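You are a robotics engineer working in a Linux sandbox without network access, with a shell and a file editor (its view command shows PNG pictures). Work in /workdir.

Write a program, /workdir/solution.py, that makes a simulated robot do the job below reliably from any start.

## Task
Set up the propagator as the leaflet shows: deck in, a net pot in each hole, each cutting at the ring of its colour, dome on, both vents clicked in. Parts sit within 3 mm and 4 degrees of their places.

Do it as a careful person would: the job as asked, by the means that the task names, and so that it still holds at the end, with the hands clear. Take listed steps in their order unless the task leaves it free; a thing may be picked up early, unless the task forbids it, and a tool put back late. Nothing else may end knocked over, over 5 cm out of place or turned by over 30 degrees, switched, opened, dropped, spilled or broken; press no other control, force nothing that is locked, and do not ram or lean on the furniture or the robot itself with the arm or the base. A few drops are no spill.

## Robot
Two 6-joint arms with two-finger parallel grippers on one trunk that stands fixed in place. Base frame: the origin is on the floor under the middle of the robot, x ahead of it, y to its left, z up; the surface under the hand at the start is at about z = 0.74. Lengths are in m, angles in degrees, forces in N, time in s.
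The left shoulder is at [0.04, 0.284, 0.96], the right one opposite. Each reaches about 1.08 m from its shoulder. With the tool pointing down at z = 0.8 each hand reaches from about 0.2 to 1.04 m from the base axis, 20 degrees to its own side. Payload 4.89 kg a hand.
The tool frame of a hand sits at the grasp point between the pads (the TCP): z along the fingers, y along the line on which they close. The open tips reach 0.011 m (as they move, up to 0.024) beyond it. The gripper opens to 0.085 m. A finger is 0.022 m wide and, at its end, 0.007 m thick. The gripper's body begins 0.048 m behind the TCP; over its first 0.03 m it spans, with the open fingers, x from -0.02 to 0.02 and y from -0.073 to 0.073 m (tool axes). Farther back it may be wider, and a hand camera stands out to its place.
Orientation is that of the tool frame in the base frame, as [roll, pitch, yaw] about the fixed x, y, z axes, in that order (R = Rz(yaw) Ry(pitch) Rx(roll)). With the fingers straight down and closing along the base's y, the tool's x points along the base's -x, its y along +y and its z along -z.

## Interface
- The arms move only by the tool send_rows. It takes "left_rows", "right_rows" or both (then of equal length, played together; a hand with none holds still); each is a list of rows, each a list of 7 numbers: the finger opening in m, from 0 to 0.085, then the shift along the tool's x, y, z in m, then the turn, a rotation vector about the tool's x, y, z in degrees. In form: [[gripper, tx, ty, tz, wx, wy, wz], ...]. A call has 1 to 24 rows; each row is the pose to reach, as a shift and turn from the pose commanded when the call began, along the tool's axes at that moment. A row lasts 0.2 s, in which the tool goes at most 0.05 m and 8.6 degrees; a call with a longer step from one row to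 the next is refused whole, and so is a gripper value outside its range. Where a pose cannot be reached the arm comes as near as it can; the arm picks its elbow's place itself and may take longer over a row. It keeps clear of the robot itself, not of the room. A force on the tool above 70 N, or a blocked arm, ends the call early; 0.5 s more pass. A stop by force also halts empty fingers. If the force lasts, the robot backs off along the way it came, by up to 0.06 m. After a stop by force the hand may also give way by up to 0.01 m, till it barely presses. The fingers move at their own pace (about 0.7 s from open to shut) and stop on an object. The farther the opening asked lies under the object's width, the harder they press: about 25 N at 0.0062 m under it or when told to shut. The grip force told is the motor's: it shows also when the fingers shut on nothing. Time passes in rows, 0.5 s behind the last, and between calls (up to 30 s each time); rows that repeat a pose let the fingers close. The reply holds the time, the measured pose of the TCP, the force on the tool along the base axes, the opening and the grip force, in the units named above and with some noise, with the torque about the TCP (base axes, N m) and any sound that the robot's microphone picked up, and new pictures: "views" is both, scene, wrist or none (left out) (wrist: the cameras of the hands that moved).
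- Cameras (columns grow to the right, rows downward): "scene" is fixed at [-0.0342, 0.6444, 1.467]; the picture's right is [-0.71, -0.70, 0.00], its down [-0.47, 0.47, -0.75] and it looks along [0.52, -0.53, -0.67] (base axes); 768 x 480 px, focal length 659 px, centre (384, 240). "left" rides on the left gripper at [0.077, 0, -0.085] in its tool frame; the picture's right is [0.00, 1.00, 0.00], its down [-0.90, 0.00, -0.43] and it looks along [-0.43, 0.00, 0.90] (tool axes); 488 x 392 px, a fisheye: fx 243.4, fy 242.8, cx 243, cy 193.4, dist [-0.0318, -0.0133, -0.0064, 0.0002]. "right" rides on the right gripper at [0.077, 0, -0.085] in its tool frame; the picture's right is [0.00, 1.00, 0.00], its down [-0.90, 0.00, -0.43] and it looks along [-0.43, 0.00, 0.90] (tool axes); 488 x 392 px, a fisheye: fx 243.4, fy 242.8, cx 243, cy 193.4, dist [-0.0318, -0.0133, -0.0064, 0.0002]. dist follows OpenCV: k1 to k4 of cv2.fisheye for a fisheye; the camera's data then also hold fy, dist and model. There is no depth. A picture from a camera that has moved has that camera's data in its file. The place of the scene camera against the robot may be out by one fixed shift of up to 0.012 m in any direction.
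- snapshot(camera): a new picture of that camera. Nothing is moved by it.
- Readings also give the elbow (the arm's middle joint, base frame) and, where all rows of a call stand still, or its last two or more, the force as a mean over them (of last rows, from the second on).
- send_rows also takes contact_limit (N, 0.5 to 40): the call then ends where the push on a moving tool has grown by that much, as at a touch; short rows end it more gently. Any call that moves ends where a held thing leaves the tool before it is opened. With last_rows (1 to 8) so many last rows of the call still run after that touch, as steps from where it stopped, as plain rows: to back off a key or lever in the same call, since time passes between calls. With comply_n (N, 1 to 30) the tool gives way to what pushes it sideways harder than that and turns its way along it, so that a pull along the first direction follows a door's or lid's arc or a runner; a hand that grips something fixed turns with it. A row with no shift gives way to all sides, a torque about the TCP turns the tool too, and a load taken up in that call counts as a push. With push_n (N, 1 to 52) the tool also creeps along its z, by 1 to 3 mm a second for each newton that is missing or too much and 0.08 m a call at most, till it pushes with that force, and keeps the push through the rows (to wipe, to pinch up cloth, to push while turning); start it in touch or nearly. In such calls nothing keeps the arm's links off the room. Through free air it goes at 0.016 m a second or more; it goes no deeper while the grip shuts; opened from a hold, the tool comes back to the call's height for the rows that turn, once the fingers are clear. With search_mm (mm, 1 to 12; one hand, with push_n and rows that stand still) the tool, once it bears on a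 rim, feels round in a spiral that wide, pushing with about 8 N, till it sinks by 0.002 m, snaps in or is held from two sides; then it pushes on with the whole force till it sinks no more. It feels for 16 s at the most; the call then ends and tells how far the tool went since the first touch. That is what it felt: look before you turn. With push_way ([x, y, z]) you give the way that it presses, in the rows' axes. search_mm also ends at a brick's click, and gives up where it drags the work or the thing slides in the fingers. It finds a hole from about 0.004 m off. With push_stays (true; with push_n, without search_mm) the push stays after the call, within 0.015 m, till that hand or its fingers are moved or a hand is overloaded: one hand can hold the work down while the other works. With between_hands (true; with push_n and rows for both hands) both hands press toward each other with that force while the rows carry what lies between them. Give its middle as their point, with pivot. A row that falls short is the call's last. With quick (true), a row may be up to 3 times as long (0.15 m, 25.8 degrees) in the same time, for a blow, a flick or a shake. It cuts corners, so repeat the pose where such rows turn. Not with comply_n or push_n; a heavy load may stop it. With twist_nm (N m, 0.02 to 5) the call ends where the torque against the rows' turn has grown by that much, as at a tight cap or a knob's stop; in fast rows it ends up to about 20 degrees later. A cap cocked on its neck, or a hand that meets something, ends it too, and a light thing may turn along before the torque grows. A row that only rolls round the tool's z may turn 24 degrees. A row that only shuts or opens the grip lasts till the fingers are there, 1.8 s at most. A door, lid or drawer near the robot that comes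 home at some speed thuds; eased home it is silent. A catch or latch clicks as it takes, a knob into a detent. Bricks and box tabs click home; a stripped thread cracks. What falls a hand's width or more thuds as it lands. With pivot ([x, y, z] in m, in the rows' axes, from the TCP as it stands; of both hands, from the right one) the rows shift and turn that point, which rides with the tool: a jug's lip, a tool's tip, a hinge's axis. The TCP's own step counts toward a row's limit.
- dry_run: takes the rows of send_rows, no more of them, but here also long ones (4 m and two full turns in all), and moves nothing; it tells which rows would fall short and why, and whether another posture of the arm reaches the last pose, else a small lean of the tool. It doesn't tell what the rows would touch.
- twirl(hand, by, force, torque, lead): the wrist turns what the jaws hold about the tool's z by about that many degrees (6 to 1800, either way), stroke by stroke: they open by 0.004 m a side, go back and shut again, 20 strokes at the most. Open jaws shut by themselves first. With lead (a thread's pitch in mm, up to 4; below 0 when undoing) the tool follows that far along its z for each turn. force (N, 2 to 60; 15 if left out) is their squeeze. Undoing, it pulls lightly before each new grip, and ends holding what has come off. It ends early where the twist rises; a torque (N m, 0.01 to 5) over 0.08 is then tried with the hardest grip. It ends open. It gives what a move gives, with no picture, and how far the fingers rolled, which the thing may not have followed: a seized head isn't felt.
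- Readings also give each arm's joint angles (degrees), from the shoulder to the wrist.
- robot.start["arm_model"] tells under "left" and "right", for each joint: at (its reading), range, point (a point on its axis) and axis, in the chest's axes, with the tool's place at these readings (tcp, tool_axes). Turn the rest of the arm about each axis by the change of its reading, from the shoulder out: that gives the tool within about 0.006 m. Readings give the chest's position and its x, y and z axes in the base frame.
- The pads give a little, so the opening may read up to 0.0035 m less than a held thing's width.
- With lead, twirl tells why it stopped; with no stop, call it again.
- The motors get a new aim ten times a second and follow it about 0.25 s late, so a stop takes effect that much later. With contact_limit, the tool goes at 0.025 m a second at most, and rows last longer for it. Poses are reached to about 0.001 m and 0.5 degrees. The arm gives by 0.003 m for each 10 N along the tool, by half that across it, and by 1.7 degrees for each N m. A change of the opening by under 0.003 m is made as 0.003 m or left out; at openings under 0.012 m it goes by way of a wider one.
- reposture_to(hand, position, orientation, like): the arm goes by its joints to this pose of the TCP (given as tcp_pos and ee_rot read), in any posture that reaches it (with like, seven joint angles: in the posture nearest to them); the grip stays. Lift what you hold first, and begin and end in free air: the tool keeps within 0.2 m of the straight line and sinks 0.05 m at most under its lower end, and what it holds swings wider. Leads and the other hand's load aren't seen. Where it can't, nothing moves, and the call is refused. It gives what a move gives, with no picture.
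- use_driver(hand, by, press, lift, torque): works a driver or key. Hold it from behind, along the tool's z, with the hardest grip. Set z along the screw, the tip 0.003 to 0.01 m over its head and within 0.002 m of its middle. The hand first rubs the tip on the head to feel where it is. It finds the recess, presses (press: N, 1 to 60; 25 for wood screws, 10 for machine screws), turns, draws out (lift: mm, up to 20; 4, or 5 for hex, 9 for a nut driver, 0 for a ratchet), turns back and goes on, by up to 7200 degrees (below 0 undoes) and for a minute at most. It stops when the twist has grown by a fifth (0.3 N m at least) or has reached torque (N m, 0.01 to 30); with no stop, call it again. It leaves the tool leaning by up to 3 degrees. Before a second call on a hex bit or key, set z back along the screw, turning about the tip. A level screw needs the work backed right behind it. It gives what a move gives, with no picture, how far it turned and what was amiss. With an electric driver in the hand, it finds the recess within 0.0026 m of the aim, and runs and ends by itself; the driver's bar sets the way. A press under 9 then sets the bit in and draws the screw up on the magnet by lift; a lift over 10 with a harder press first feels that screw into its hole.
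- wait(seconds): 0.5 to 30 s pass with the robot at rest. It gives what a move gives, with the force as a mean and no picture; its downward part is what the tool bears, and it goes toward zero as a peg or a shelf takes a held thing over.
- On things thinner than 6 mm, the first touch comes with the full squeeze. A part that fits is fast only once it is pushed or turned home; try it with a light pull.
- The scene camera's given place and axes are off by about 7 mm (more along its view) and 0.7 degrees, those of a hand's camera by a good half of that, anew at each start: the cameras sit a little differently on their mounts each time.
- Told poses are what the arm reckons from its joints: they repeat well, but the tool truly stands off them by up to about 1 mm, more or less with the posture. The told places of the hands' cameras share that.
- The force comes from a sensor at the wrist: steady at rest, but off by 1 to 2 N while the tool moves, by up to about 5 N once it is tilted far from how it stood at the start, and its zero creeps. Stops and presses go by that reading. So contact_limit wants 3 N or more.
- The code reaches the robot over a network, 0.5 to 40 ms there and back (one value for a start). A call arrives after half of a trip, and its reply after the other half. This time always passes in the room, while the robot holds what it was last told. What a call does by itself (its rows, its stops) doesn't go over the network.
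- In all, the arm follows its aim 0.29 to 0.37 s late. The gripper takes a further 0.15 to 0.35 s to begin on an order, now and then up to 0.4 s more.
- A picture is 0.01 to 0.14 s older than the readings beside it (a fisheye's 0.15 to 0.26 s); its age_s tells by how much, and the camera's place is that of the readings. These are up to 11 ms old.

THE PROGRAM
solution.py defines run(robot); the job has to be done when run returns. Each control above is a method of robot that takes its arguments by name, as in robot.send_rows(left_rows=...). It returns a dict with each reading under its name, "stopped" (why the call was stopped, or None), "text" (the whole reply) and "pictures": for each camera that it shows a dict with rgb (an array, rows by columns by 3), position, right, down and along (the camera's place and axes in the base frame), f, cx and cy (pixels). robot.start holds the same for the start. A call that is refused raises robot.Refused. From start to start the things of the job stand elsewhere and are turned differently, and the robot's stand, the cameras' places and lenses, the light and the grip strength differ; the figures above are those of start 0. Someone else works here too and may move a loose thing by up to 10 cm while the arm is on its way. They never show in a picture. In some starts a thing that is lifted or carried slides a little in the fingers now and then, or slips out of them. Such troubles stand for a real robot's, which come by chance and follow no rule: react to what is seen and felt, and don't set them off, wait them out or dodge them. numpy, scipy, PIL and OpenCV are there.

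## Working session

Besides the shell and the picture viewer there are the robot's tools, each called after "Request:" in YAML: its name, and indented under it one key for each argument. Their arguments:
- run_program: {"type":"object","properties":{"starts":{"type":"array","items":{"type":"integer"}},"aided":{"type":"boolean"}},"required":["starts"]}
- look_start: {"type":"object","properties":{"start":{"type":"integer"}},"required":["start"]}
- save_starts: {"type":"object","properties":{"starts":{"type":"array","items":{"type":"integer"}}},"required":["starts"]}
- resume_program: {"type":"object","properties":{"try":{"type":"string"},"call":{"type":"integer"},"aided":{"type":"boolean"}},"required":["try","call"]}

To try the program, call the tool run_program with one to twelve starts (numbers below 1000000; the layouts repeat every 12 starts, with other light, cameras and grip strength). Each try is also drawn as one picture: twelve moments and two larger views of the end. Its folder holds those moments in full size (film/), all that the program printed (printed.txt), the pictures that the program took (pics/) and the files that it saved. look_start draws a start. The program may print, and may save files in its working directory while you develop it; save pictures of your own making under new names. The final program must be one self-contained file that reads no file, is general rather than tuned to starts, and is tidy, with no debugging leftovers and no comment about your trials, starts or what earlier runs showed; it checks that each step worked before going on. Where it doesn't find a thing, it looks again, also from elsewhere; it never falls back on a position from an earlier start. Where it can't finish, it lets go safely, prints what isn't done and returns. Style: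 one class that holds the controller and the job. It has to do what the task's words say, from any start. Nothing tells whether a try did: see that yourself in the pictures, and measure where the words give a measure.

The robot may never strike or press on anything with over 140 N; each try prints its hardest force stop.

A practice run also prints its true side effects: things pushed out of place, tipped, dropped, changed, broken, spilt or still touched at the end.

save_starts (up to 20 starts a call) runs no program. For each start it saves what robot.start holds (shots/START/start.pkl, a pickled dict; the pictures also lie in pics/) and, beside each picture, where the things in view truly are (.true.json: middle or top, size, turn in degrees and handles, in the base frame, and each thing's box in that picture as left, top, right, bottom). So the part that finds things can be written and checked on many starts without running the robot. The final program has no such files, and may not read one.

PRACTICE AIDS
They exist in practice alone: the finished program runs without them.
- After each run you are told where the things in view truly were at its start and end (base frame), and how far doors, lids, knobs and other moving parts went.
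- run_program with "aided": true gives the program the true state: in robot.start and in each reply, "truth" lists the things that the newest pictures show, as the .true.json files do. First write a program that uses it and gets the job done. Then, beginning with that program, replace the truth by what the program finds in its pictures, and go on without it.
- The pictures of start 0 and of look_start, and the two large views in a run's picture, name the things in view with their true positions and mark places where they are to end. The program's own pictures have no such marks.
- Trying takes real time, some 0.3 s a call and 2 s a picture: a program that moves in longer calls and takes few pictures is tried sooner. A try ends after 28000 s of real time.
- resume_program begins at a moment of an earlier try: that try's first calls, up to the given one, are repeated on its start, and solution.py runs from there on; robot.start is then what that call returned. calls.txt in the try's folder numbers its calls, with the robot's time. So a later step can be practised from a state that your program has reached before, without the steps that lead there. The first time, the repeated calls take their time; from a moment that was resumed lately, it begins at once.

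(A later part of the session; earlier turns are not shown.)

```bash
cd /workdir/dev; cat p1_geom.py p2a_parts.py; cat harness.py
```

```text
"""Sets up a propagator: deck, net pots, cuttings, dome and vents, in the leaflet's order.

The hand cameras are calibrated on the deck's rings. Parts are found by colour, and their poses
by fitting their outlines. Every grasp is checked against a model of the hand and of the things
round it, and every step is checked by sight or feel and tried again if it did not work.
Lengths are in m and angles in degrees. A part's frame has its origin in the middle of its
foot, z up and x along its long side.
"""
from collections import Counter
from functools import partial
from types import SimpleNamespace as Record

import cv2
import numpy as np
from scipy.spatial.transform import Rotation

UP = np.array([0.0, 0.0, 1.0])
DOWN = np.diag([-1.0, 1.0, -1.0])


# ---------------------------------------------------------------- geometry

def turn(yaw, tilt=0.0, roll=0.0):
    return Rotation.from_euler("ZYX", [yaw, tilt, roll], degrees=True).as_matrix()


def angles(R):
    """The yaw, tilt and roll of turn()."""
    return np.degrees([np.arctan2(R[1, 0], R[0, 0]), -np.arcsin(np.clip(R[2, 0], -1, 1)),
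                       np.arctan2(R[2, 1], R[2, 2])])


def tool(yaw, tilt=0.0):
    """Tool axes with level jaws. A positive tilt raises the camera's side of the hand."""
    return turn(yaw, tilt) @ DOWN


def about(vector):
    """The rotation by a rotation vector in radians."""
    return cv2.Rodrigues(np.asarray(vector, float))[0]


def wrap(angle, period=360.0):
    return (angle + period / 2) % period - period / 2


def unit(v):
    return v / (np.linalg.norm(v, axis=-1, keepdims=True) + 1e-12)


def lean(R):
    """How far a part's axis is from upright."""
    return float(np.degrees(np.arccos(np.clip(R[2, 2], -1, 1))))


def apart(a, b):
    """The distance of two places, seen from above."""
    return float(np.hypot(*(np.asarray(a)[:2] - np.asarray(b)[:2])))


def ramp(value, none, full):
    return np.clip((value - none) / (full - none), 0.0, 1.0)


def circle(radius, z, x=0.0, y=0.0, count=32):
    a = np.arange(count) * 2 * np.pi / count
    return np.stack([x + radius * np.cos(a), y + radius * np.sin(a), np.full(count, z)], 1)


def oblong(half_x, half_y, z, corner):
    """A rectangle with rounded corners."""
    a = np.radians(np.repeat([0, 90, 180, 270], 4) + np.tile([0, 30, 60, 90], 4))
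    sx, sy = np.repeat([1, -1, -1, 1], 4), np.repeat([1, 1, -1, -1], 4)
    return np.stack([sx * (half_x - corner) + corner * np.cos(a),
                     sy * (half_y - corner) + corner * np.sin(a), np.full(16, z)], 1)


def stack(*levels):
    """Circles, given by radius and height, round the z axis."""
    return np.vstack([circle(radius, z) for radius, z in levels])


def dense(loop, spacing=0.004):
    """Evenly spaced points along a closed line."""
    loop = np.vstack([loop, loop[:1]])
    run = np.r_[0, np.cumsum(np.linalg.norm(np.diff(loop, axis=0), axis=1))]
    stops = np.linspace(0, run[-1], max(int(run[-1] / spacing), 8), endpoint=False)
    return np.stack([np.interp(stops, run, column) for column in loop.T], 1)


def patch(a, b, c, d, count=5):
    """Points that cover a four-cornered face."""
    u, v = np.indices((count, count)).reshape(2, -1, 1) / (count - 1)
    return (1 - u) * ((1 - v) * a + v * b) + u * ((1 - v) * d + v * c)


def placed(part, points):
    """Points of a part's frame, in the base frame."""
    return points @ part.R.T + part.p


def altered(part, **changes):
    return Record(**{**vars(part), **changes})


def outer(part, p, R):
    """A part that is given in the frame (p, R), in the base frame."""
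    return altered(part, p=R @ part.p + p, R=R @ part.R)


def inner(part, p, R):
    """A part in the frame (p, R)."""
    return altered(part, p=(part.p - p) @ R, R=R.T @ part.R)


def skin(*parts):
    return np.vstack([np.zeros((0, 3))] + [placed(part, SHAPES[part.kind].skin) for part in parts])


# ---------------------------------------------------------------- the parts

RINGS = {"lime": 0.06, "marbled": 0.0, "purple": -0.06}
HOLES = [(colour, np.array([x, y, 0.005])) for colour, x in RINGS.items() for y in (-0.033, 0.033)]
VENT_HOLES = [np.array([x, 0.0, 0.098]) for x in (-0.058, 0.058)]
SUNK = {"pot": 0.036, "cutting": 0.032, "vent": 0.007}    # a seated part's foot, under the top of its hole
SEATS = {"base": 0.0, "deck": 0.042, "dome": 0.047}       # a seated part's foot, over the base's foot
TOPS = {"deck": 0.005, "dome": 0.098}                     # where the holes are
HOLDERS = {"pot": "deck", "cutting": "deck", "vent": "dome"}
PLACES = {(kind, index): HOLES[index][0] if kind == "cutting" else None      # with the colour that each one wants
          for kind, holes in (("pot", HOLES), ("cutting", HOLES), ("vent", VENT_HOLES)) for index in range(len(holes))}
BOARD = 0.009                                             # the thickness of the board that the parts stand on
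BLADES = np.array([[(0, 0, 58), (5, 12, 75), (22, 2, 93), (5, -11, 76)],
                   [(2, 0, 69), (-4, 12, 85), (-23, -2, 102), (-4, -14, 84)],
                   [(0, 0, 70), (8, -2, 90), (3, 6, 103), (-5, -1, 91)]]) / 1000
LEAVES = np.vstack([patch(*blade) for blade in BLADES])
PLATE, FIN = oblong(0.098, 0.068, 0.005, 0.004), oblong(0.044, 0.003, 0.027, 0.001)
RIM, HANDLE = oblong(0.1021, 0.0721, 0.057, 0.0075), oblong(0.022, 0.007, 0.1185, 0.003)
HANDLE_TOP = oblong(0.0205, 0.0055, 0.12, 0.0015)

# pieces: convex bodies whose outlines are fitted, each with its colour
# marks: points that show a colour (weight > 0) or do not (weight < 0), all about one height
# skin: points that the hand keeps clear of
SHAPES = {
    "base": Record(
        pieces=[("dark green", np.vstack([RIM, RIM * [1, 1, 0]]))], middle=0.057, period=180,
        marks=[("green", dense(RIM * [0.92, 0.9, 1], 0.01), 1), ("green", dense(RIM * [1.2, 1.3, 1], 0.01), -1)],
        skin=np.vstack([dense(RIM), dense(oblong(0.1, 0.07, 0.057, 0.004)), dense(RIM * [1, 1, 0.5], 0.01)])),
    "deck": Record(
        pieces=[(colour, circle(0.0273, z, x, y)) for colour, (x, y, z) in HOLES], middle=0.005, period=360,
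        marks=[(colour, circle(radius, z, x, y, 16), weight / 4) for colour, (x, y, z) in HOLES
               for radius, weight in ((0.0245, 1), (0.0125, -0.5), (0.032, -0.5)) if colour != "marbled"],
        skin=np.vstack([dense(PLATE, 0.008), dense(FIN), dense(FIN * [1, 1, 0.5])])),
    "dome": Record(
        pieces=[("green", np.vstack([HANDLE_TOP, HANDLE, HANDLE - 0.019 * UP, HANDLE_TOP - 0.022 * UP])),
                ("clear", oblong(0.0966, 0.0666, 0.0, 0.005)),
                ("dim", np.vstack([oblong(0.098, 0.068, 0.0, 0.004), oblong(0.0937, 0.0638, 0.095, 0.005)]))],
        middle=0.11, period=180,
        marks=[("green", dense(HANDLE * [0.8, 0.4, 1]), 1), ("green", dense(HANDLE * [1.6, 3, 1]), -1)],
        skin=np.vstack([dense(oblong(0.098 - 0.05 * z, 0.068 - 0.05 * z, z, 0.004), 0.008) for z in (0, 0.05, 0.098)]
                       + [dense(HANDLE_TOP), dense(HANDLE), dense(HANDLE - 0.011 * UP)])),
    "pot": Record(
        pieces=[("black", stack((0.022, 0.034), (0.022, 0.0385))), ("black", stack((0.0147, 0), (0.019, 0.034)))],
        middle=0.023, period=1,
        marks=[("black", stack((0.005, 0.023), (0.013, 0.023)), 1), ("black", circle(0.032, 0.023), -0.6)],
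        skin=stack((0.0143, 0), (0.0167, 0.018), (0.022, 0.036), (0.022, 0.039))),
    "cutting": Record(
        pieces=[("brown", stack((0.0122, 0), (0.0159, 0.0415))), ("soil", circle(0.0155, 0.0415))],
        middle=0.024, period=1,
        marks=[("brown", stack((0.004, 0.024), (0.009, 0.024)), 1), ("brown", circle(0.03, 0.024), -0.6)],
        skin=np.vstack([stack((0.012, 0), (0.014, 0.021), (0.0156, 0.042)), LEAVES])),
    "vent": Record(
        pieces=[("orange", stack((0.0162, 0.0065), (0.0162, 0.016)))], middle=0.013, period=1,
        marks=[("orange", stack((0.008, 0.013), (0.013, 0.013)), 1), ("orange", circle(0.026, 0.013), -1)],
        skin=stack((0.00875, 0), (0.016, 0.007), (0.016, 0.019))),
}

# z: where the pads take a part; depth: how far the tips go past that; wide: the opening to come with
GRIPS = {
    "deck": Record(z=0.018, depth=0.008, width=0.006, wide=0.05),
    "dome": Record(z=0.11, depth=0.007, width=0.014, wide=0.06),
    "pot": Record(z=0.037, depth=0.008, width=0.044, wide=0.06),
    "cutting": Record(z=0.042, depth=0.0075, width=0.031, wide=0.046),
    "vent": Record(z=0.013, depth=0.003, width=0.032, wide=0.046),
}

# How well a pixel shows each colour, from its brightness and two hues. The board reads 1, 0, 0.
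COLOURS = {
    "green": lambda light, red, yellow: ramp(red, -0.1, -0.2) * ramp(red + 0.4 * yellow, -0.05, -0.13),
    "lime": lambda light, red, yellow: ramp(red, 0.0, -0.07) * ramp(yellow + red, 0.02, 0.12),
    "marbled": lambda light, red, yellow: ramp(light, 0.6, 1.3),
    "purple": lambda light, red, yellow: ramp(red - yellow, 0.2, 0.4),
    "leaf": lambda light, red, yellow: np.maximum(
        ramp(yellow - 2 * red, 0.08, 0.25) * ramp(red + 0.4 * yellow, -0.2, -0.13), ramp(red - yellow, 0.2, 0.4)),
    "black": lambda light, red, yellow: ramp(light, 0.68, 0.48) * ramp(np.hypot(red, yellow), 0.26, 0.17),
    "brown": lambda light, red, yellow: (ramp(light, 0.74, 0.6) * ramp(1.35 * red - yellow, 0.0, 0.07)
                                         * ramp(yellow, -0.03, 0.05)),
    "board": lambda light, red, yellow: ramp(light, 0.55, 0.7) * ramp(np.hypot(red, yellow), 0.15, 0.08),
    "clear": lambda light, red, yellow: 3 * (np.log(light + 0.05) + red + yellow),  # falls at glass, not at the board's edge
    "dim": lambda light, red, yellow: -3 * np.log(light + 0.05),
    "dark green": lambda light, red, yellow: COLOURS["green"](light, red, yellow) + 0.3 * ramp(light, 0.9, 0.3),
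    "soil": lambda light, red, yellow: COLOURS["brown"](light, red, yellow) * ramp(light, 0.1, 0.45),
    "orange": lambda light, red, yellow: (ramp(light + 1.3 * red, 0.85, 1.0) * ramp(yellow, -0.1, -0.03)
                                          * ramp(red - 0.5 * np.maximum(yellow, 0), 0.04, 0.1)),
}


# ---------------------------------------------------------------- the hand

def tips(opening):
    """How far the fingertips reach beyond the TCP."""
    return float(np.interp(opening, [0, 0.03, 0.044, 0.06, 0.085], [0.0243, 0.024, 0.0223, 0.0194, 0.0113]))


def hand_bars(opening):
    """One half of the hand as rounded bars: two ends (y, z), a radius, and the span in x. The pad is first."""
    pad, end = opening / 2, tips(opening)
    joint, heel = (pad + 0.007, end - 0.0445), (pad + 0.025, end - 0.046)
    elbow = (np.interp(opening, [0, 0.032, 0.085], [0.055, 0.061, 0.067]),
             np.interp(opening, [0, 0.032, 0.085], [-0.064, -0.07, -0.085]))
    return np.array([[*a, *b, radius, low, high] for a, b, radius, low, high in (
        ((pad + 0.0035, end - 0.003), (pad + 0.0035, end - 0.034), 0.0035, -0.011, 0.011),
        ((pad + 0.009, end - 0.009), (pad + 0.009, end - 0.044), 0.0045, -0.011, 0.011),
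        (joint, (0.014, -0.077), 0.006, -0.019, 0.019),
        (joint, heel, 0.006, -0.014, 0.014),
        (heel, elbow, 0.006, -0.014, 0.014),
        ((0, -0.054), (0.011, -0.054), 0.006, -0.02, 0.02),
        ((0.011, -0.054), (0.035, -0.078), 0.006, -0.02, 0.02),
        ((0, -0.082), (0.035, -0.082), 0.012, -0.032, 0.032),
        ((0, -0.097), (0.008, -0.097), 0.018, -0.056, 0.1),
        ((0, -0.125), (0, -0.25), 0.04, -0.04, 0.04))])


def gap(points, bars):
    """The least distance of points (in the tool's frame) from the hand; below zero inside it."""
    if not len(points):
        return 1.0
    flat = np.stack([np.abs(points[:, 1]), points[:, 2]], 1)[:, None] - bars[:, :2]
    along = bars[:, 2:4] - bars[:, :2]
    share = np.clip((flat * along).sum(2) / (along ** 2).sum(1), 0, 1)
    across = np.linalg.norm(flat - share[..., None] * along, axis=2) - bars[:, 4]
    beside = np.maximum(bars[:, 5] - points[:, :1], points[:, :1] - bars[:, 6])
    outside = np.hypot(np.maximum(across, 0), np.maximum(beside, 0))
    return float((outside + np.minimum(np.maximum(across, beside), 0)).min())


def hand_corners(opening):
    """The corners of a box round each bar of the whole hand."""
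    return np.array([[(x, side * (y + dy), z + dz) for x in bar[5:] for y, z in (bar[:2], bar[2:4])
                      for dy in (-bar[4], bar[4]) for dz in (-bar[4], bar[4])]
                     for bar in hand_bars(opening) for side in (-1, 1)])


# ==== DEV HARNESS ====
import pickle as _pk, time as _tm, traceback as _tb
_LOG = None
def _say(*a):
    print(*a, file=_LOG, flush=True)
class _Proxy:
    def __init__(s, r):
        s._r = r; s.start = r.start; s.Refused = r.Refused; s.n = 0; s.truth = r.start.get('truth') or []; s.t = 0
        s.f = open('log.pkl', 'wb'); s._log('start', {}, r.start)
    def _log(s, name, kw, d):
        if s.f is None: return
        e = {k: v for k, v in d.items() if k not in ('pictures', 'text') and (k != 'truth' or d.get('pictures'))}
        e['pictures'] = {c: {k: v for k, v in p.items() if k != 'rgb'} for c, p in d.get('pictures', {}).items()}
        _pk.dump((name, kw, e), s.f); s.f.flush()
    def __getattr__(s, name):
        fn = getattr(s._r, name)
        def call(**kw):
            d = fn(**kw); s.n += 1; s._log(name, kw, d); s.t = d.get('time_s', s.t)
            if d.get('truth'): s.truth = d['truth']
            h = 'left' if 'left_rows' in kw else 'right'
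            if d.get('stopped'): _say('      [%d] STOPPED %s' % (s.n, d['stopped'][14:75]), np.round(d[h + '_tcp_pos'], 4), np.round(d[h + '_wrist_force'], 1))
            if d.get('heard'): _say('      [%d] heard %s' % (s.n, d['heard']), np.round(d[h + '_tcp_pos'], 4), np.round(d[h + '_wrist_force'], 1))
            return d
        return call
_MID = {'pot': .0195, 'cutting': .052, 'vent': .0095, 'deck': .0135, 'dome': .06, 'base': .0285}
def _fmt(x, c=None):
    if isinstance(x, Record) and hasattr(x, 'kind'):
        s = '<%s %s y%.1f l%.1f' % (getattr(x, 'colour', None) or x.kind, (x.p * 1000).round(1).tolist(), angles(x.R)[0], lean(x.R))
        if hasattr(x, 'share'): s += ' s%.2f' % x.share
        T = [t for t in (c.robot.truth if c else []) if x.kind in t['name']]
        if T:
            m = placed(x, _MID[x.kind] * UP); t = min(T, key=lambda t: np.linalg.norm(m - t['centre']))
            if np.linalg.norm(m - t['centre']) < .04: s += ' err%s t%d' % (((m - t['centre']) * 1000).round(1).tolist(), t['tilt'])
        return s + '>'
    if isinstance(x, Record): return 'view'
    if isinstance(x, np.ndarray) and x.ndim == 2 and x.shape != (3, 3): return 'arr'
    if isinstance(x, np.ndarray): return str((x * 1000).round(1).tolist()) if x.ndim == 1 else 'R%s' % angles(x @ DOWN).round(1).tolist()
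    if isinstance(x, (list, tuple)): return '[' + ' '.join(_fmt(y, c) for y in x[:3]) + (' ..%d' % len(x) if len(x) > 3 else '') + ']'
    if isinstance(x, float): return '%.4g' % x
    return str(x)
_DEPTH = [0]; _C = [None]
def _wrap(name, after=None):
    fn = getattr(Propagator, name)
    def w(self, *a, **k):
        ind = '  ' * _DEPTH[0]; _DEPTH[0] += 1
        if name in ('fill', 'put_in_base', 'right', 'recover', 'begin', 'pick'): _say(ind + '[%d %.0fs] > %s %s %s' % (self.robot.n, self.robot.t, self.hand, name, ' '.join(_fmt(x, self) for x in a)))
        try: r = fn(self, *a, **k)
        except Trouble as e:
            _say(ind + '[%d] !! %s: %s' % (self.robot.n, name, e)); raise
        finally: _DEPTH[0] -= 1
        if name not in ('fill', 'put_in_base', 'right', 'recover', 'begin'):
            _say(ind + '[%d] %s(%s) = %s %s' % (self.robot.n, name, ' '.join(_fmt(x) for x in a if isinstance(x, (str, int))), _fmt(r, self), after(self) if after else ''))
        return r
    setattr(Propagator, name, w)
def _held(c): return 'held %s w%.1f -> %s' % (_fmt(c.held), c.width() * 1000, _fmt(outer(c.held, *c.pose()), c))
for _n, _a in dict(fill=None, put_in_base=None, right=None, recover=None, begin=None, check=None, search_top=lambda c: ' '.join(_fmt(p, c) for p in c.loose), review=lambda c: str(sorted(c.seated)), put_back=None, pick=_held, check_hold=_held, follow=None, locate=None, sits=None, way_in=None, release=None, inspect=lambda c: _fmt(c.loose[-1:], c),
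                   click=lambda c: _fmt(c.pose()[0]), lower=lambda c: _fmt(c.pose()[0]) + ' f%s t%s' % (np.round(c.reading[c.hand + '_wrist_force'], 1).tolist(), np.round(c.reading[c.hand + '_torque'], 2).tolist()),
                   calibrate=lambda c: 'off %s board %.4f' % (_fmt(c.offset[c.hand]), c.board),
                   survey=lambda c: ''.join('\n        ' + _fmt(p, c) + ' %.2f' % p.score for p in c.loose + [c.big[k] for k in ('dome',) if k in c.big])).items():
    if hasattr(Propagator, _n): _wrap(_n, _a)
_fit = fit
def fit(views, part, *a, **k):
    r = _fit(views, part, *a, **k)
    if _tb.extract_stack(limit=2)[0].name in ('pick', 'sits', 'follow', 'check_hold'):
        _say('  ' * _DEPTH[0] + '  fit s%.2f d%s' % (r.share, ((r.p - part.p) * 1000).round(1).tolist()))
    return r
def run(robot):
    global _LOG
    _LOG = open('dbg.txt', 'w'); t0 = _tm.time()
    c = _C[0] = Propagator(_Proxy(robot))
    if 'PRESET' in globals(): PRESET(c)
    try: c.run()
    except Exception:
        _say(_tb.format_exc()); print(_tb.format_exc()[-700:])
    _say('END calls %d sim %.0f s real %.0f s' % (c.robot.n, c.robot.t, _tm.time() - t0))
```

```bash
cd /workdir/dev; cat p2b_sight.py
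```

```text
# ---------------------------------------------------------------- pictures

def new_view(picture):
    """A hand camera's picture, with the camera's told place."""
    u, _, vt = np.linalg.svd(np.array([picture["right"], picture["down"], picture["along"]], float).T)
    view = Record(told_p=np.array(picture["position"], float), told_R=u @ vt, lens=np.array(picture["dist"], float),
                  focus=np.array([picture["f"], picture["fy"]]), centre=np.array([picture["cx"], picture["cy"]]),
                  rgb=cv2.GaussianBlur(np.asarray(picture["rgb"], np.float32), (0, 0), 0.6), shows={})
    view.seen = np.zeros(view.rgb.shape[:2], np.float32)
    cv2.circle(view.seen, tuple(int(c) for c in view.centre), int(0.93 * picture["f"]), 1, -1)
    view.seen[:3] = view.seen[-3:] = 0
    return view


def mount(view, offset):
    """Sets the camera's true place from its offset (shift and turn) on the hand."""
    view.p, view.R = view.told_p + view.told_R @ offset[:3], view.told_R @ about(offset[3:])


def project(view, points):
    local = (points - view.p) @ view.R
    off = np.hypot(local[..., 0], local[..., 1]) + 1e-12
    angle = np.minimum(np.arctan2(off, local[..., 2]), 1.3)
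    square, k = angle * angle, view.lens
    bent = angle * (1 + square * (k[0] + square * (k[1] + square * (k[2] + square * k[3]))))
    return view.centre + view.focus * local[..., :2] * (bent / off)[..., None]


def sample(image, pixels):
    grid = pixels.astype(np.float32).reshape(-1, pixels.shape[-2], 2)
    return cv2.remap(image, grid, None, cv2.INTER_LINEAR).reshape(pixels.shape[:-1] + image.shape[2:])


def hide(view, points, margin=4):
    """Marks what a convex body covers as not seen."""
    hull = cv2.convexHull(project(view, points).astype(np.int32))
    cv2.fillConvexPoly(view.seen, hull, 0)
    cv2.polylines(view.seen, [hull], True, 0, 2 * margin)


def board_tint(view, points):
    """The colour of the board, which is the most common bright one at these points."""
    pixels = project(view, points)
    rgb = sample(view.rgb, pixels)[sample(view.seen, pixels) > 0.99]
    low, high = np.percentile(rgb.sum(1), [50, 85])
    tint = np.median(rgb[(rgb.sum(1) >= low) & (rgb.sum(1) <= high)], 0)
    return tint / tint.mean()


def balance(view, tint):
    """Takes the camera's colour cast and exposure out of a picture."""
    rgb = view.rgb / tint
    light = rgb.mean(2)
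    plain = (view.seen > 0) & (np.ptp(rgb, axis=2) < 0.12 * light)
    view.rgb = rgb / np.percentile(light[plain if plain.sum() > 2000 else view.seen > 0], 80)


def hues(rgb):
    light = rgb.mean(-1)
    return light, (rgb[..., 0] - rgb[..., 1]) / (light + 0.1), (rgb[..., 1] - rgb[..., 2]) / (light + 0.1)


def shows(view, colour):
    if colour not in view.shows:
        view.shows[colour] = COLOURS[colour](*hues(view.rgb)).astype(np.float32)
    return view.shows[colour]


def shown(views, colour, points, least=1):
    """How well each point shows a colour, as a mean over the views that see it."""
    total = count = 0
    for view in views:
        pixels = project(view, points)
        seen = sample(view.seen, pixels)
        total, count = total + seen * sample(shows(view, colour), pixels), count + seen
    return total / np.maximum(count, least)


def brightness(views, points):
    """The usual brightness at some points, where they are seen."""
    spots = [(view, project(view, points)) for view in views]
    return np.median([1.0, *(light for view, at in spots for light in sample(view.rgb, at).mean(1)[sample(view.seen, at) > 0.99])])


def search(views, kind, area, foot, least=0.3):
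    """Where in an area (two corners) a part with its foot at that height may be; the best comes first."""
    shape, cell = SHAPES[kind], 0.002
    xs, ys = (np.arange(low, high, cell) for low, high in zip(*area))
    grid = np.stack([*np.meshgrid(xs, ys, indexing="ij"), np.full((len(xs), len(ys)), foot + shape.middle)], -1)
    maps = {colour: shown(views, colour, grid, min(len(views), 2)) for colour in {mark[0] for mark in shape.marks}}
    half = int(max(np.linalg.norm(points[:, :2], axis=1).max() for _, points, _ in shape.marks) / cell) + 2
    yaws, scores = np.arange(0, shape.period, 6), []
    for yaw in yaws:
        kernels = {colour: np.zeros((2 * half + 1,) * 2, np.float32) for colour in maps}
        for colour, points, weight in shape.marks:
            cells = np.round(points @ turn(yaw).T / cell).astype(int) + half
            np.add.at(kernels[colour], (cells[:, 0], cells[:, 1]), weight / len(points))
        scores.append(sum(cv2.filter2D(maps[c], -1, kernels[c], borderType=cv2.BORDER_CONSTANT) for c in maps))
    best, yaw = cv2.GaussianBlur(np.max(scores, 0), (0, 0), 1), yaws[np.argmax(scores, 0)]
    peaks = np.argwhere((best > least) & (best == cv2.dilate(best, np.ones((19, 19), np.uint8))))
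    found = [Record(kind=kind, p=np.array([xs[i], ys[j], foot]), R=turn(yaw[i, j]), score=best[i, j]) for i, j in peaks]
    return sorted(found, key=lambda part: -part.score)[:16]


# ---------------------------------------------------------------- fitting outlines

def outline(corners, eye):
    """Points round the outline of a convex body as seen from a place, in order."""
    ahead = unit(corners.mean(0) - eye)
    side = unit(np.cross(ahead, np.eye(3)[np.argmin(np.abs(ahead))]))
    local = (corners - eye) @ np.array([side, np.cross(ahead, side), ahead]).T
    order = cv2.convexHull((1000 * local[:, :2] / local[:, 2:]).astype(np.float32), returnPoints=False).ravel()
    return dense(corners[order], max(0.0025, np.ptp(corners, axis=0).max() / 40))


def edges(view, part, reach):
    """Points of a part's outline, their normals in the picture, and how far along them (pixels) the edge is."""
    eye = (view.p - part.p) @ part.R
    loops = [(colour, outline(corners, eye)) for colour, corners in SHAPES[part.kind].pieces]
    flat = [project(view, placed(part, points)) for _, points in loops]
    steps, rows = np.arange(-reach - 2, reach + 2.1, 0.5), []
    for (colour, points), pixels in zip(loops, flat):
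        along = unit(np.roll(pixels, -1, 0) - np.roll(pixels, 1, 0))
        normals = along[:, ::-1] * [1, -1]
        lines = pixels[:, None] + normals[:, None] * steps[:, None]
        rgb = sum(sample(view.rgb, lines + shift * along[:, None]) for shift in (-1, 0, 1)) / 3
        inside = COLOURS[colour](*hues(rgb))
        contrast = np.linalg.norm(rgb[:, 6:-2] ** 2 - rgb[:, 2:-6] ** 2, axis=2)
        fall = ramp(inside[:, :-8] - inside[:, 8:], 0.05, 0.5) * sample(view.seen, lines[:, 4:-4])
        usable = sample(view.seen, pixels[:, None] + normals[:, None] * [[-3], [3]]).min(1) > 0.99
        usable &= points[:, 2] >= getattr(part, "sunk", -1)
        if colour == "clear":                                           # only where the wall is seen from inside
            outward = (points[:, :2] / points[:, :2].max(0)) ** 15
            usable &= (unit(outward) * (eye - points)[:, :2]).sum(1) < -0.07 * (eye - points)[:, 2]
        if part.kind == "pot":                                          # flange and body hide each other's edges
            other = flat[pixels is flat[0]].astype(np.float32)
            usable &= [cv2.pointPolygonTest(other, point, False) < 0 for point in (pixels + 1.5 * normals).tolist()]
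        if part.kind == "cutting":                                      # leaves hide the plug, and a stand its foot
            leaf = sample(shows(view, "leaf"), lines)
            fall *= 1 - leaf[:, 8:]
            usable &= leaf[:, len(steps) // 2 - 4:len(steps) // 2 + 3].max(1) < 0.5
            usable &= (colour == "brown") if lean(part.R) > 30 else (points[:, 2] > 0.008)
        strength = np.cbrt(contrast) * fall * np.exp(-0.5 * (steps[4:-4] / (1.5 * reach)) ** 2)
        each, best = np.arange(len(points)), strength.argmax(1)
        near = np.clip(best[:, None] + np.arange(-2, 3), 1, contrast.shape[1] - 2)
        top = near[each, contrast[each[:, None], near].argmax(1)]
        a, b, c = (contrast[each, top + shift] for shift in (-1, 0, 1))
        offsets = steps[4:-4][top] + 0.5 * np.clip(0.5 * (a - c) / np.minimum(a - 2 * b + c, -1e-6), -1, 1)
        offsets[(strength[each, best] < 0.07) | (b < 0.015)] = np.nan
        rows.append(np.c_[points, normals, offsets][usable])
    rows = np.vstack(rows)
    return rows[:, :3], rows[:, 3:5], rows[:, 5]


def fit(views, part, shift=0.01, swing=10.0, axes=np.eye(3), reaches=(7, 5, 3, 2, 2), offset=None):
    """The part, moved so that its outline lies on the edges in the views.

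    shift and swing tell how far it may be off, along and about the axes. Where the camera's offset
    is given, that is fitted too. The result's share is how much of the outline was found.
    """
    part = altered(part)
    middle = SHAPES[part.kind].middle * UP
    spread = np.r_[np.ones(3) * shift, np.radians(np.ones(3) * swing), 0.4,
                   [1e-7] * 6 if offset is None else [0.006] * 3 + [0.01] * 3]
    total = np.zeros(13)                    # pose, the edges' bias in pixels, and the camera's offset
    for reach in reaches:
        rows, misses = [], []
        for view in views:
            points, normals, offsets = edges(view, part, reach)
            points = placed(part, points)
            moved = project(view, points + 1e-5 * np.eye(4, 3)[:, None])
            slopes = ((moved[:3] - moved[3]) * normals).sum(2).T / 1e-5
            rows.append(np.c_[slopes @ axes, np.cross(points - placed(part, middle), slopes) @ axes, np.ones(len(points)),
                              -slopes @ view.R, -np.cross(points - view.p, slopes) @ view.R])
            misses.append(offsets - total[6])
        J, miss = np.vstack(rows) * spread, np.concatenate(misses)
        J, wanted, step = J[~np.isnan(miss)], miss[~np.isnan(miss)], np.zeros(13)
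        for scale in (1.0, 0.6, 0.35, 0.3):
            weight = 1.5 / (1 + ((wanted - J @ step) / (scale * reach)) ** 2) ** 2
            step = np.linalg.solve(J.T @ (J * weight[:, None]) + np.eye(13), J.T @ (weight * wanted) - total / spread)
        part.share = (np.abs(wanted - J @ step) < 1.0).sum() / max(len(miss), 20)
        step *= spread
        total += step
        centre = placed(part, middle) + axes @ step[:3]
        part.R = about(axes @ step[3:6]) @ part.R
        part.p = centre - part.R @ middle
        if offset is not None:
            offset += step[7:]
            for view in views:
                mount(view, offset)
    return part


def leaning(views, kind, area, board):
    """Fits of a deck or a dome that may lean on something, from many first guesses."""
    middle, tilts = SHAPES[kind].middle * UP, range(-36, 37, 18)
    guesses = [guess for rise in np.arange(-0.03, 0.1, 0.015) for guess in search(views, kind, area, board + rise, 0.15)[:2]]
    fits = [fit(views, altered(guess, R=R, p=placed(guess, middle) - R @ middle), 0.01, 15, reaches=(16, 12, 9, 6, 4))
            for guess in sorted(guesses, key=lambda part: -part.score)[:3]
            for R in (guess.R @ turn(0, pitch, roll) for pitch in tilts for roll in tilts)]
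    return [fit(views, part) for part in sorted(fits, key=lambda part: -part.share)[:2]]


def spin_leaves(views, part):
    """Turns a cutting about its stem to where its leaves are seen, and names their colour."""
    turns = np.array([part.R @ turn(yaw) for yaw in range(0, 360, 10)])
    window = np.indices((160, 160)).T - 80.0
    leafy, seen, yellow, masks = [], [], [], np.zeros((len(turns), len(views), 160, 160), np.uint8)
    for index, view in enumerate(views):
        centre, zoom = project(view, placed(part, 0.082 * UP)), 0.15 / np.linalg.norm(view.p - placed(part, 0.082 * UP))
        pixels = centre + zoom * window
        seen.append(sample(view.seen, pixels))
        leafy.append(sample(shows(view, "leaf"), pixels) * seen[-1])
        yellow.append(hues(sample(view.rgb, pixels))[2])
        for mask, R in zip(masks[:, index], turns):
            for blade in (project(view, BLADES @ R.T + part.p) - centre) / zoom + 80.5:
                cv2.fillConvexPoly(mask, cv2.convexHull(blade.astype(np.int32)), 1)
    covered, area = (np.array([np.sum(maps, where=mask > 0) for mask in masks]) for maps in (np.array(leafy), np.array(seen)))
    scores = covered - 0.4 * area
    best = np.argmax(scores + 0.5 * (np.roll(scores, 1) + np.roll(scores, -1)))
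    part.R, part.leafy = turns[best], covered[best] / max(area[best], 1)
    yellow = np.r_[np.array(yellow)[(masks[best] > 0) & (np.array(leafy) > 0.5)], 0.0]
    part.yellow = np.percentile(yellow, 85)
    part.colour = "purple" if np.median(yellow) < -0.05 else "lime" if part.yellow > 0.48 else "marbled"
    return part


def facing(views, point, count=6):
    """The nearest views that see a point."""
    seeing = [view for view in views if sample(view.seen, project(view, point[None]))[0] > 0.99]
    return sorted(seeing, key=lambda view: np.linalg.norm(view.p - point))[:count]


def petals(views, part):
    """How plainly a vent's top shows its six slots."""
    ring = circle(0.0095, 0.016, count=36)
    lights = [sample(view.rgb, project(view, placed(part, ring))).mean(1) for view in views]
    return float(np.mean([abs(np.fft.fft(light)[6]) / light.sum() for light in lights]))


def identify(views, guess):
    """The pose of a small part that search() found, whether it stands or lies; None if it is not such a part."""
    shape = SHAPES[guess.kind]
    middle = shape.middle * UP
    views = facing(views, placed(guess, middle))
    if len(views) < 2:
        return None
    cube = placed(guess, middle) + (np.indices((13, 13, 13)).reshape(3, -1).T - [6, 6, 7]) * 0.004
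    centre = np.average(cube, 0, shown(views, shape.pieces[0][0], cube, 2) ** 6 + 1e-9)
    poses = [np.eye(3)] + [turn(yaw, 84) for yaw in range(0, 360, 30)] + [DOWN]
    trials = [Record(kind=guess.kind, colour=None, p=centre - R @ middle, R=R) for R in poses]
    if guess.kind == "cutting":
        trials[1:] = sorted(trials[1:-1], key=lambda part: -shown(views, "leaf", placed(part, LEAVES)).mean())[:3]
    fits = []
    for part in trials:
        part = fit(views, part, swing=2.0 if part.kind == "vent" and lean(part.R) % 180 == 0 else 12.0)
        part.score = part.share
        if part.kind == "cutting":
            part.score *= ramp(spin_leaves(views, part).leafy, 0.1, 0.5)
        if part.kind == "vent":
            part.score *= 0.8 + 0.6 * ramp(petals(views[:2], part), 0.015, 0.035) * (lean(part.R) < 20)
        fits.append(part)
        if part.score > 0.8:
            break
    part = max(fits, key=lambda part: part.score)
    return part if part.score > 0.5 else None
```

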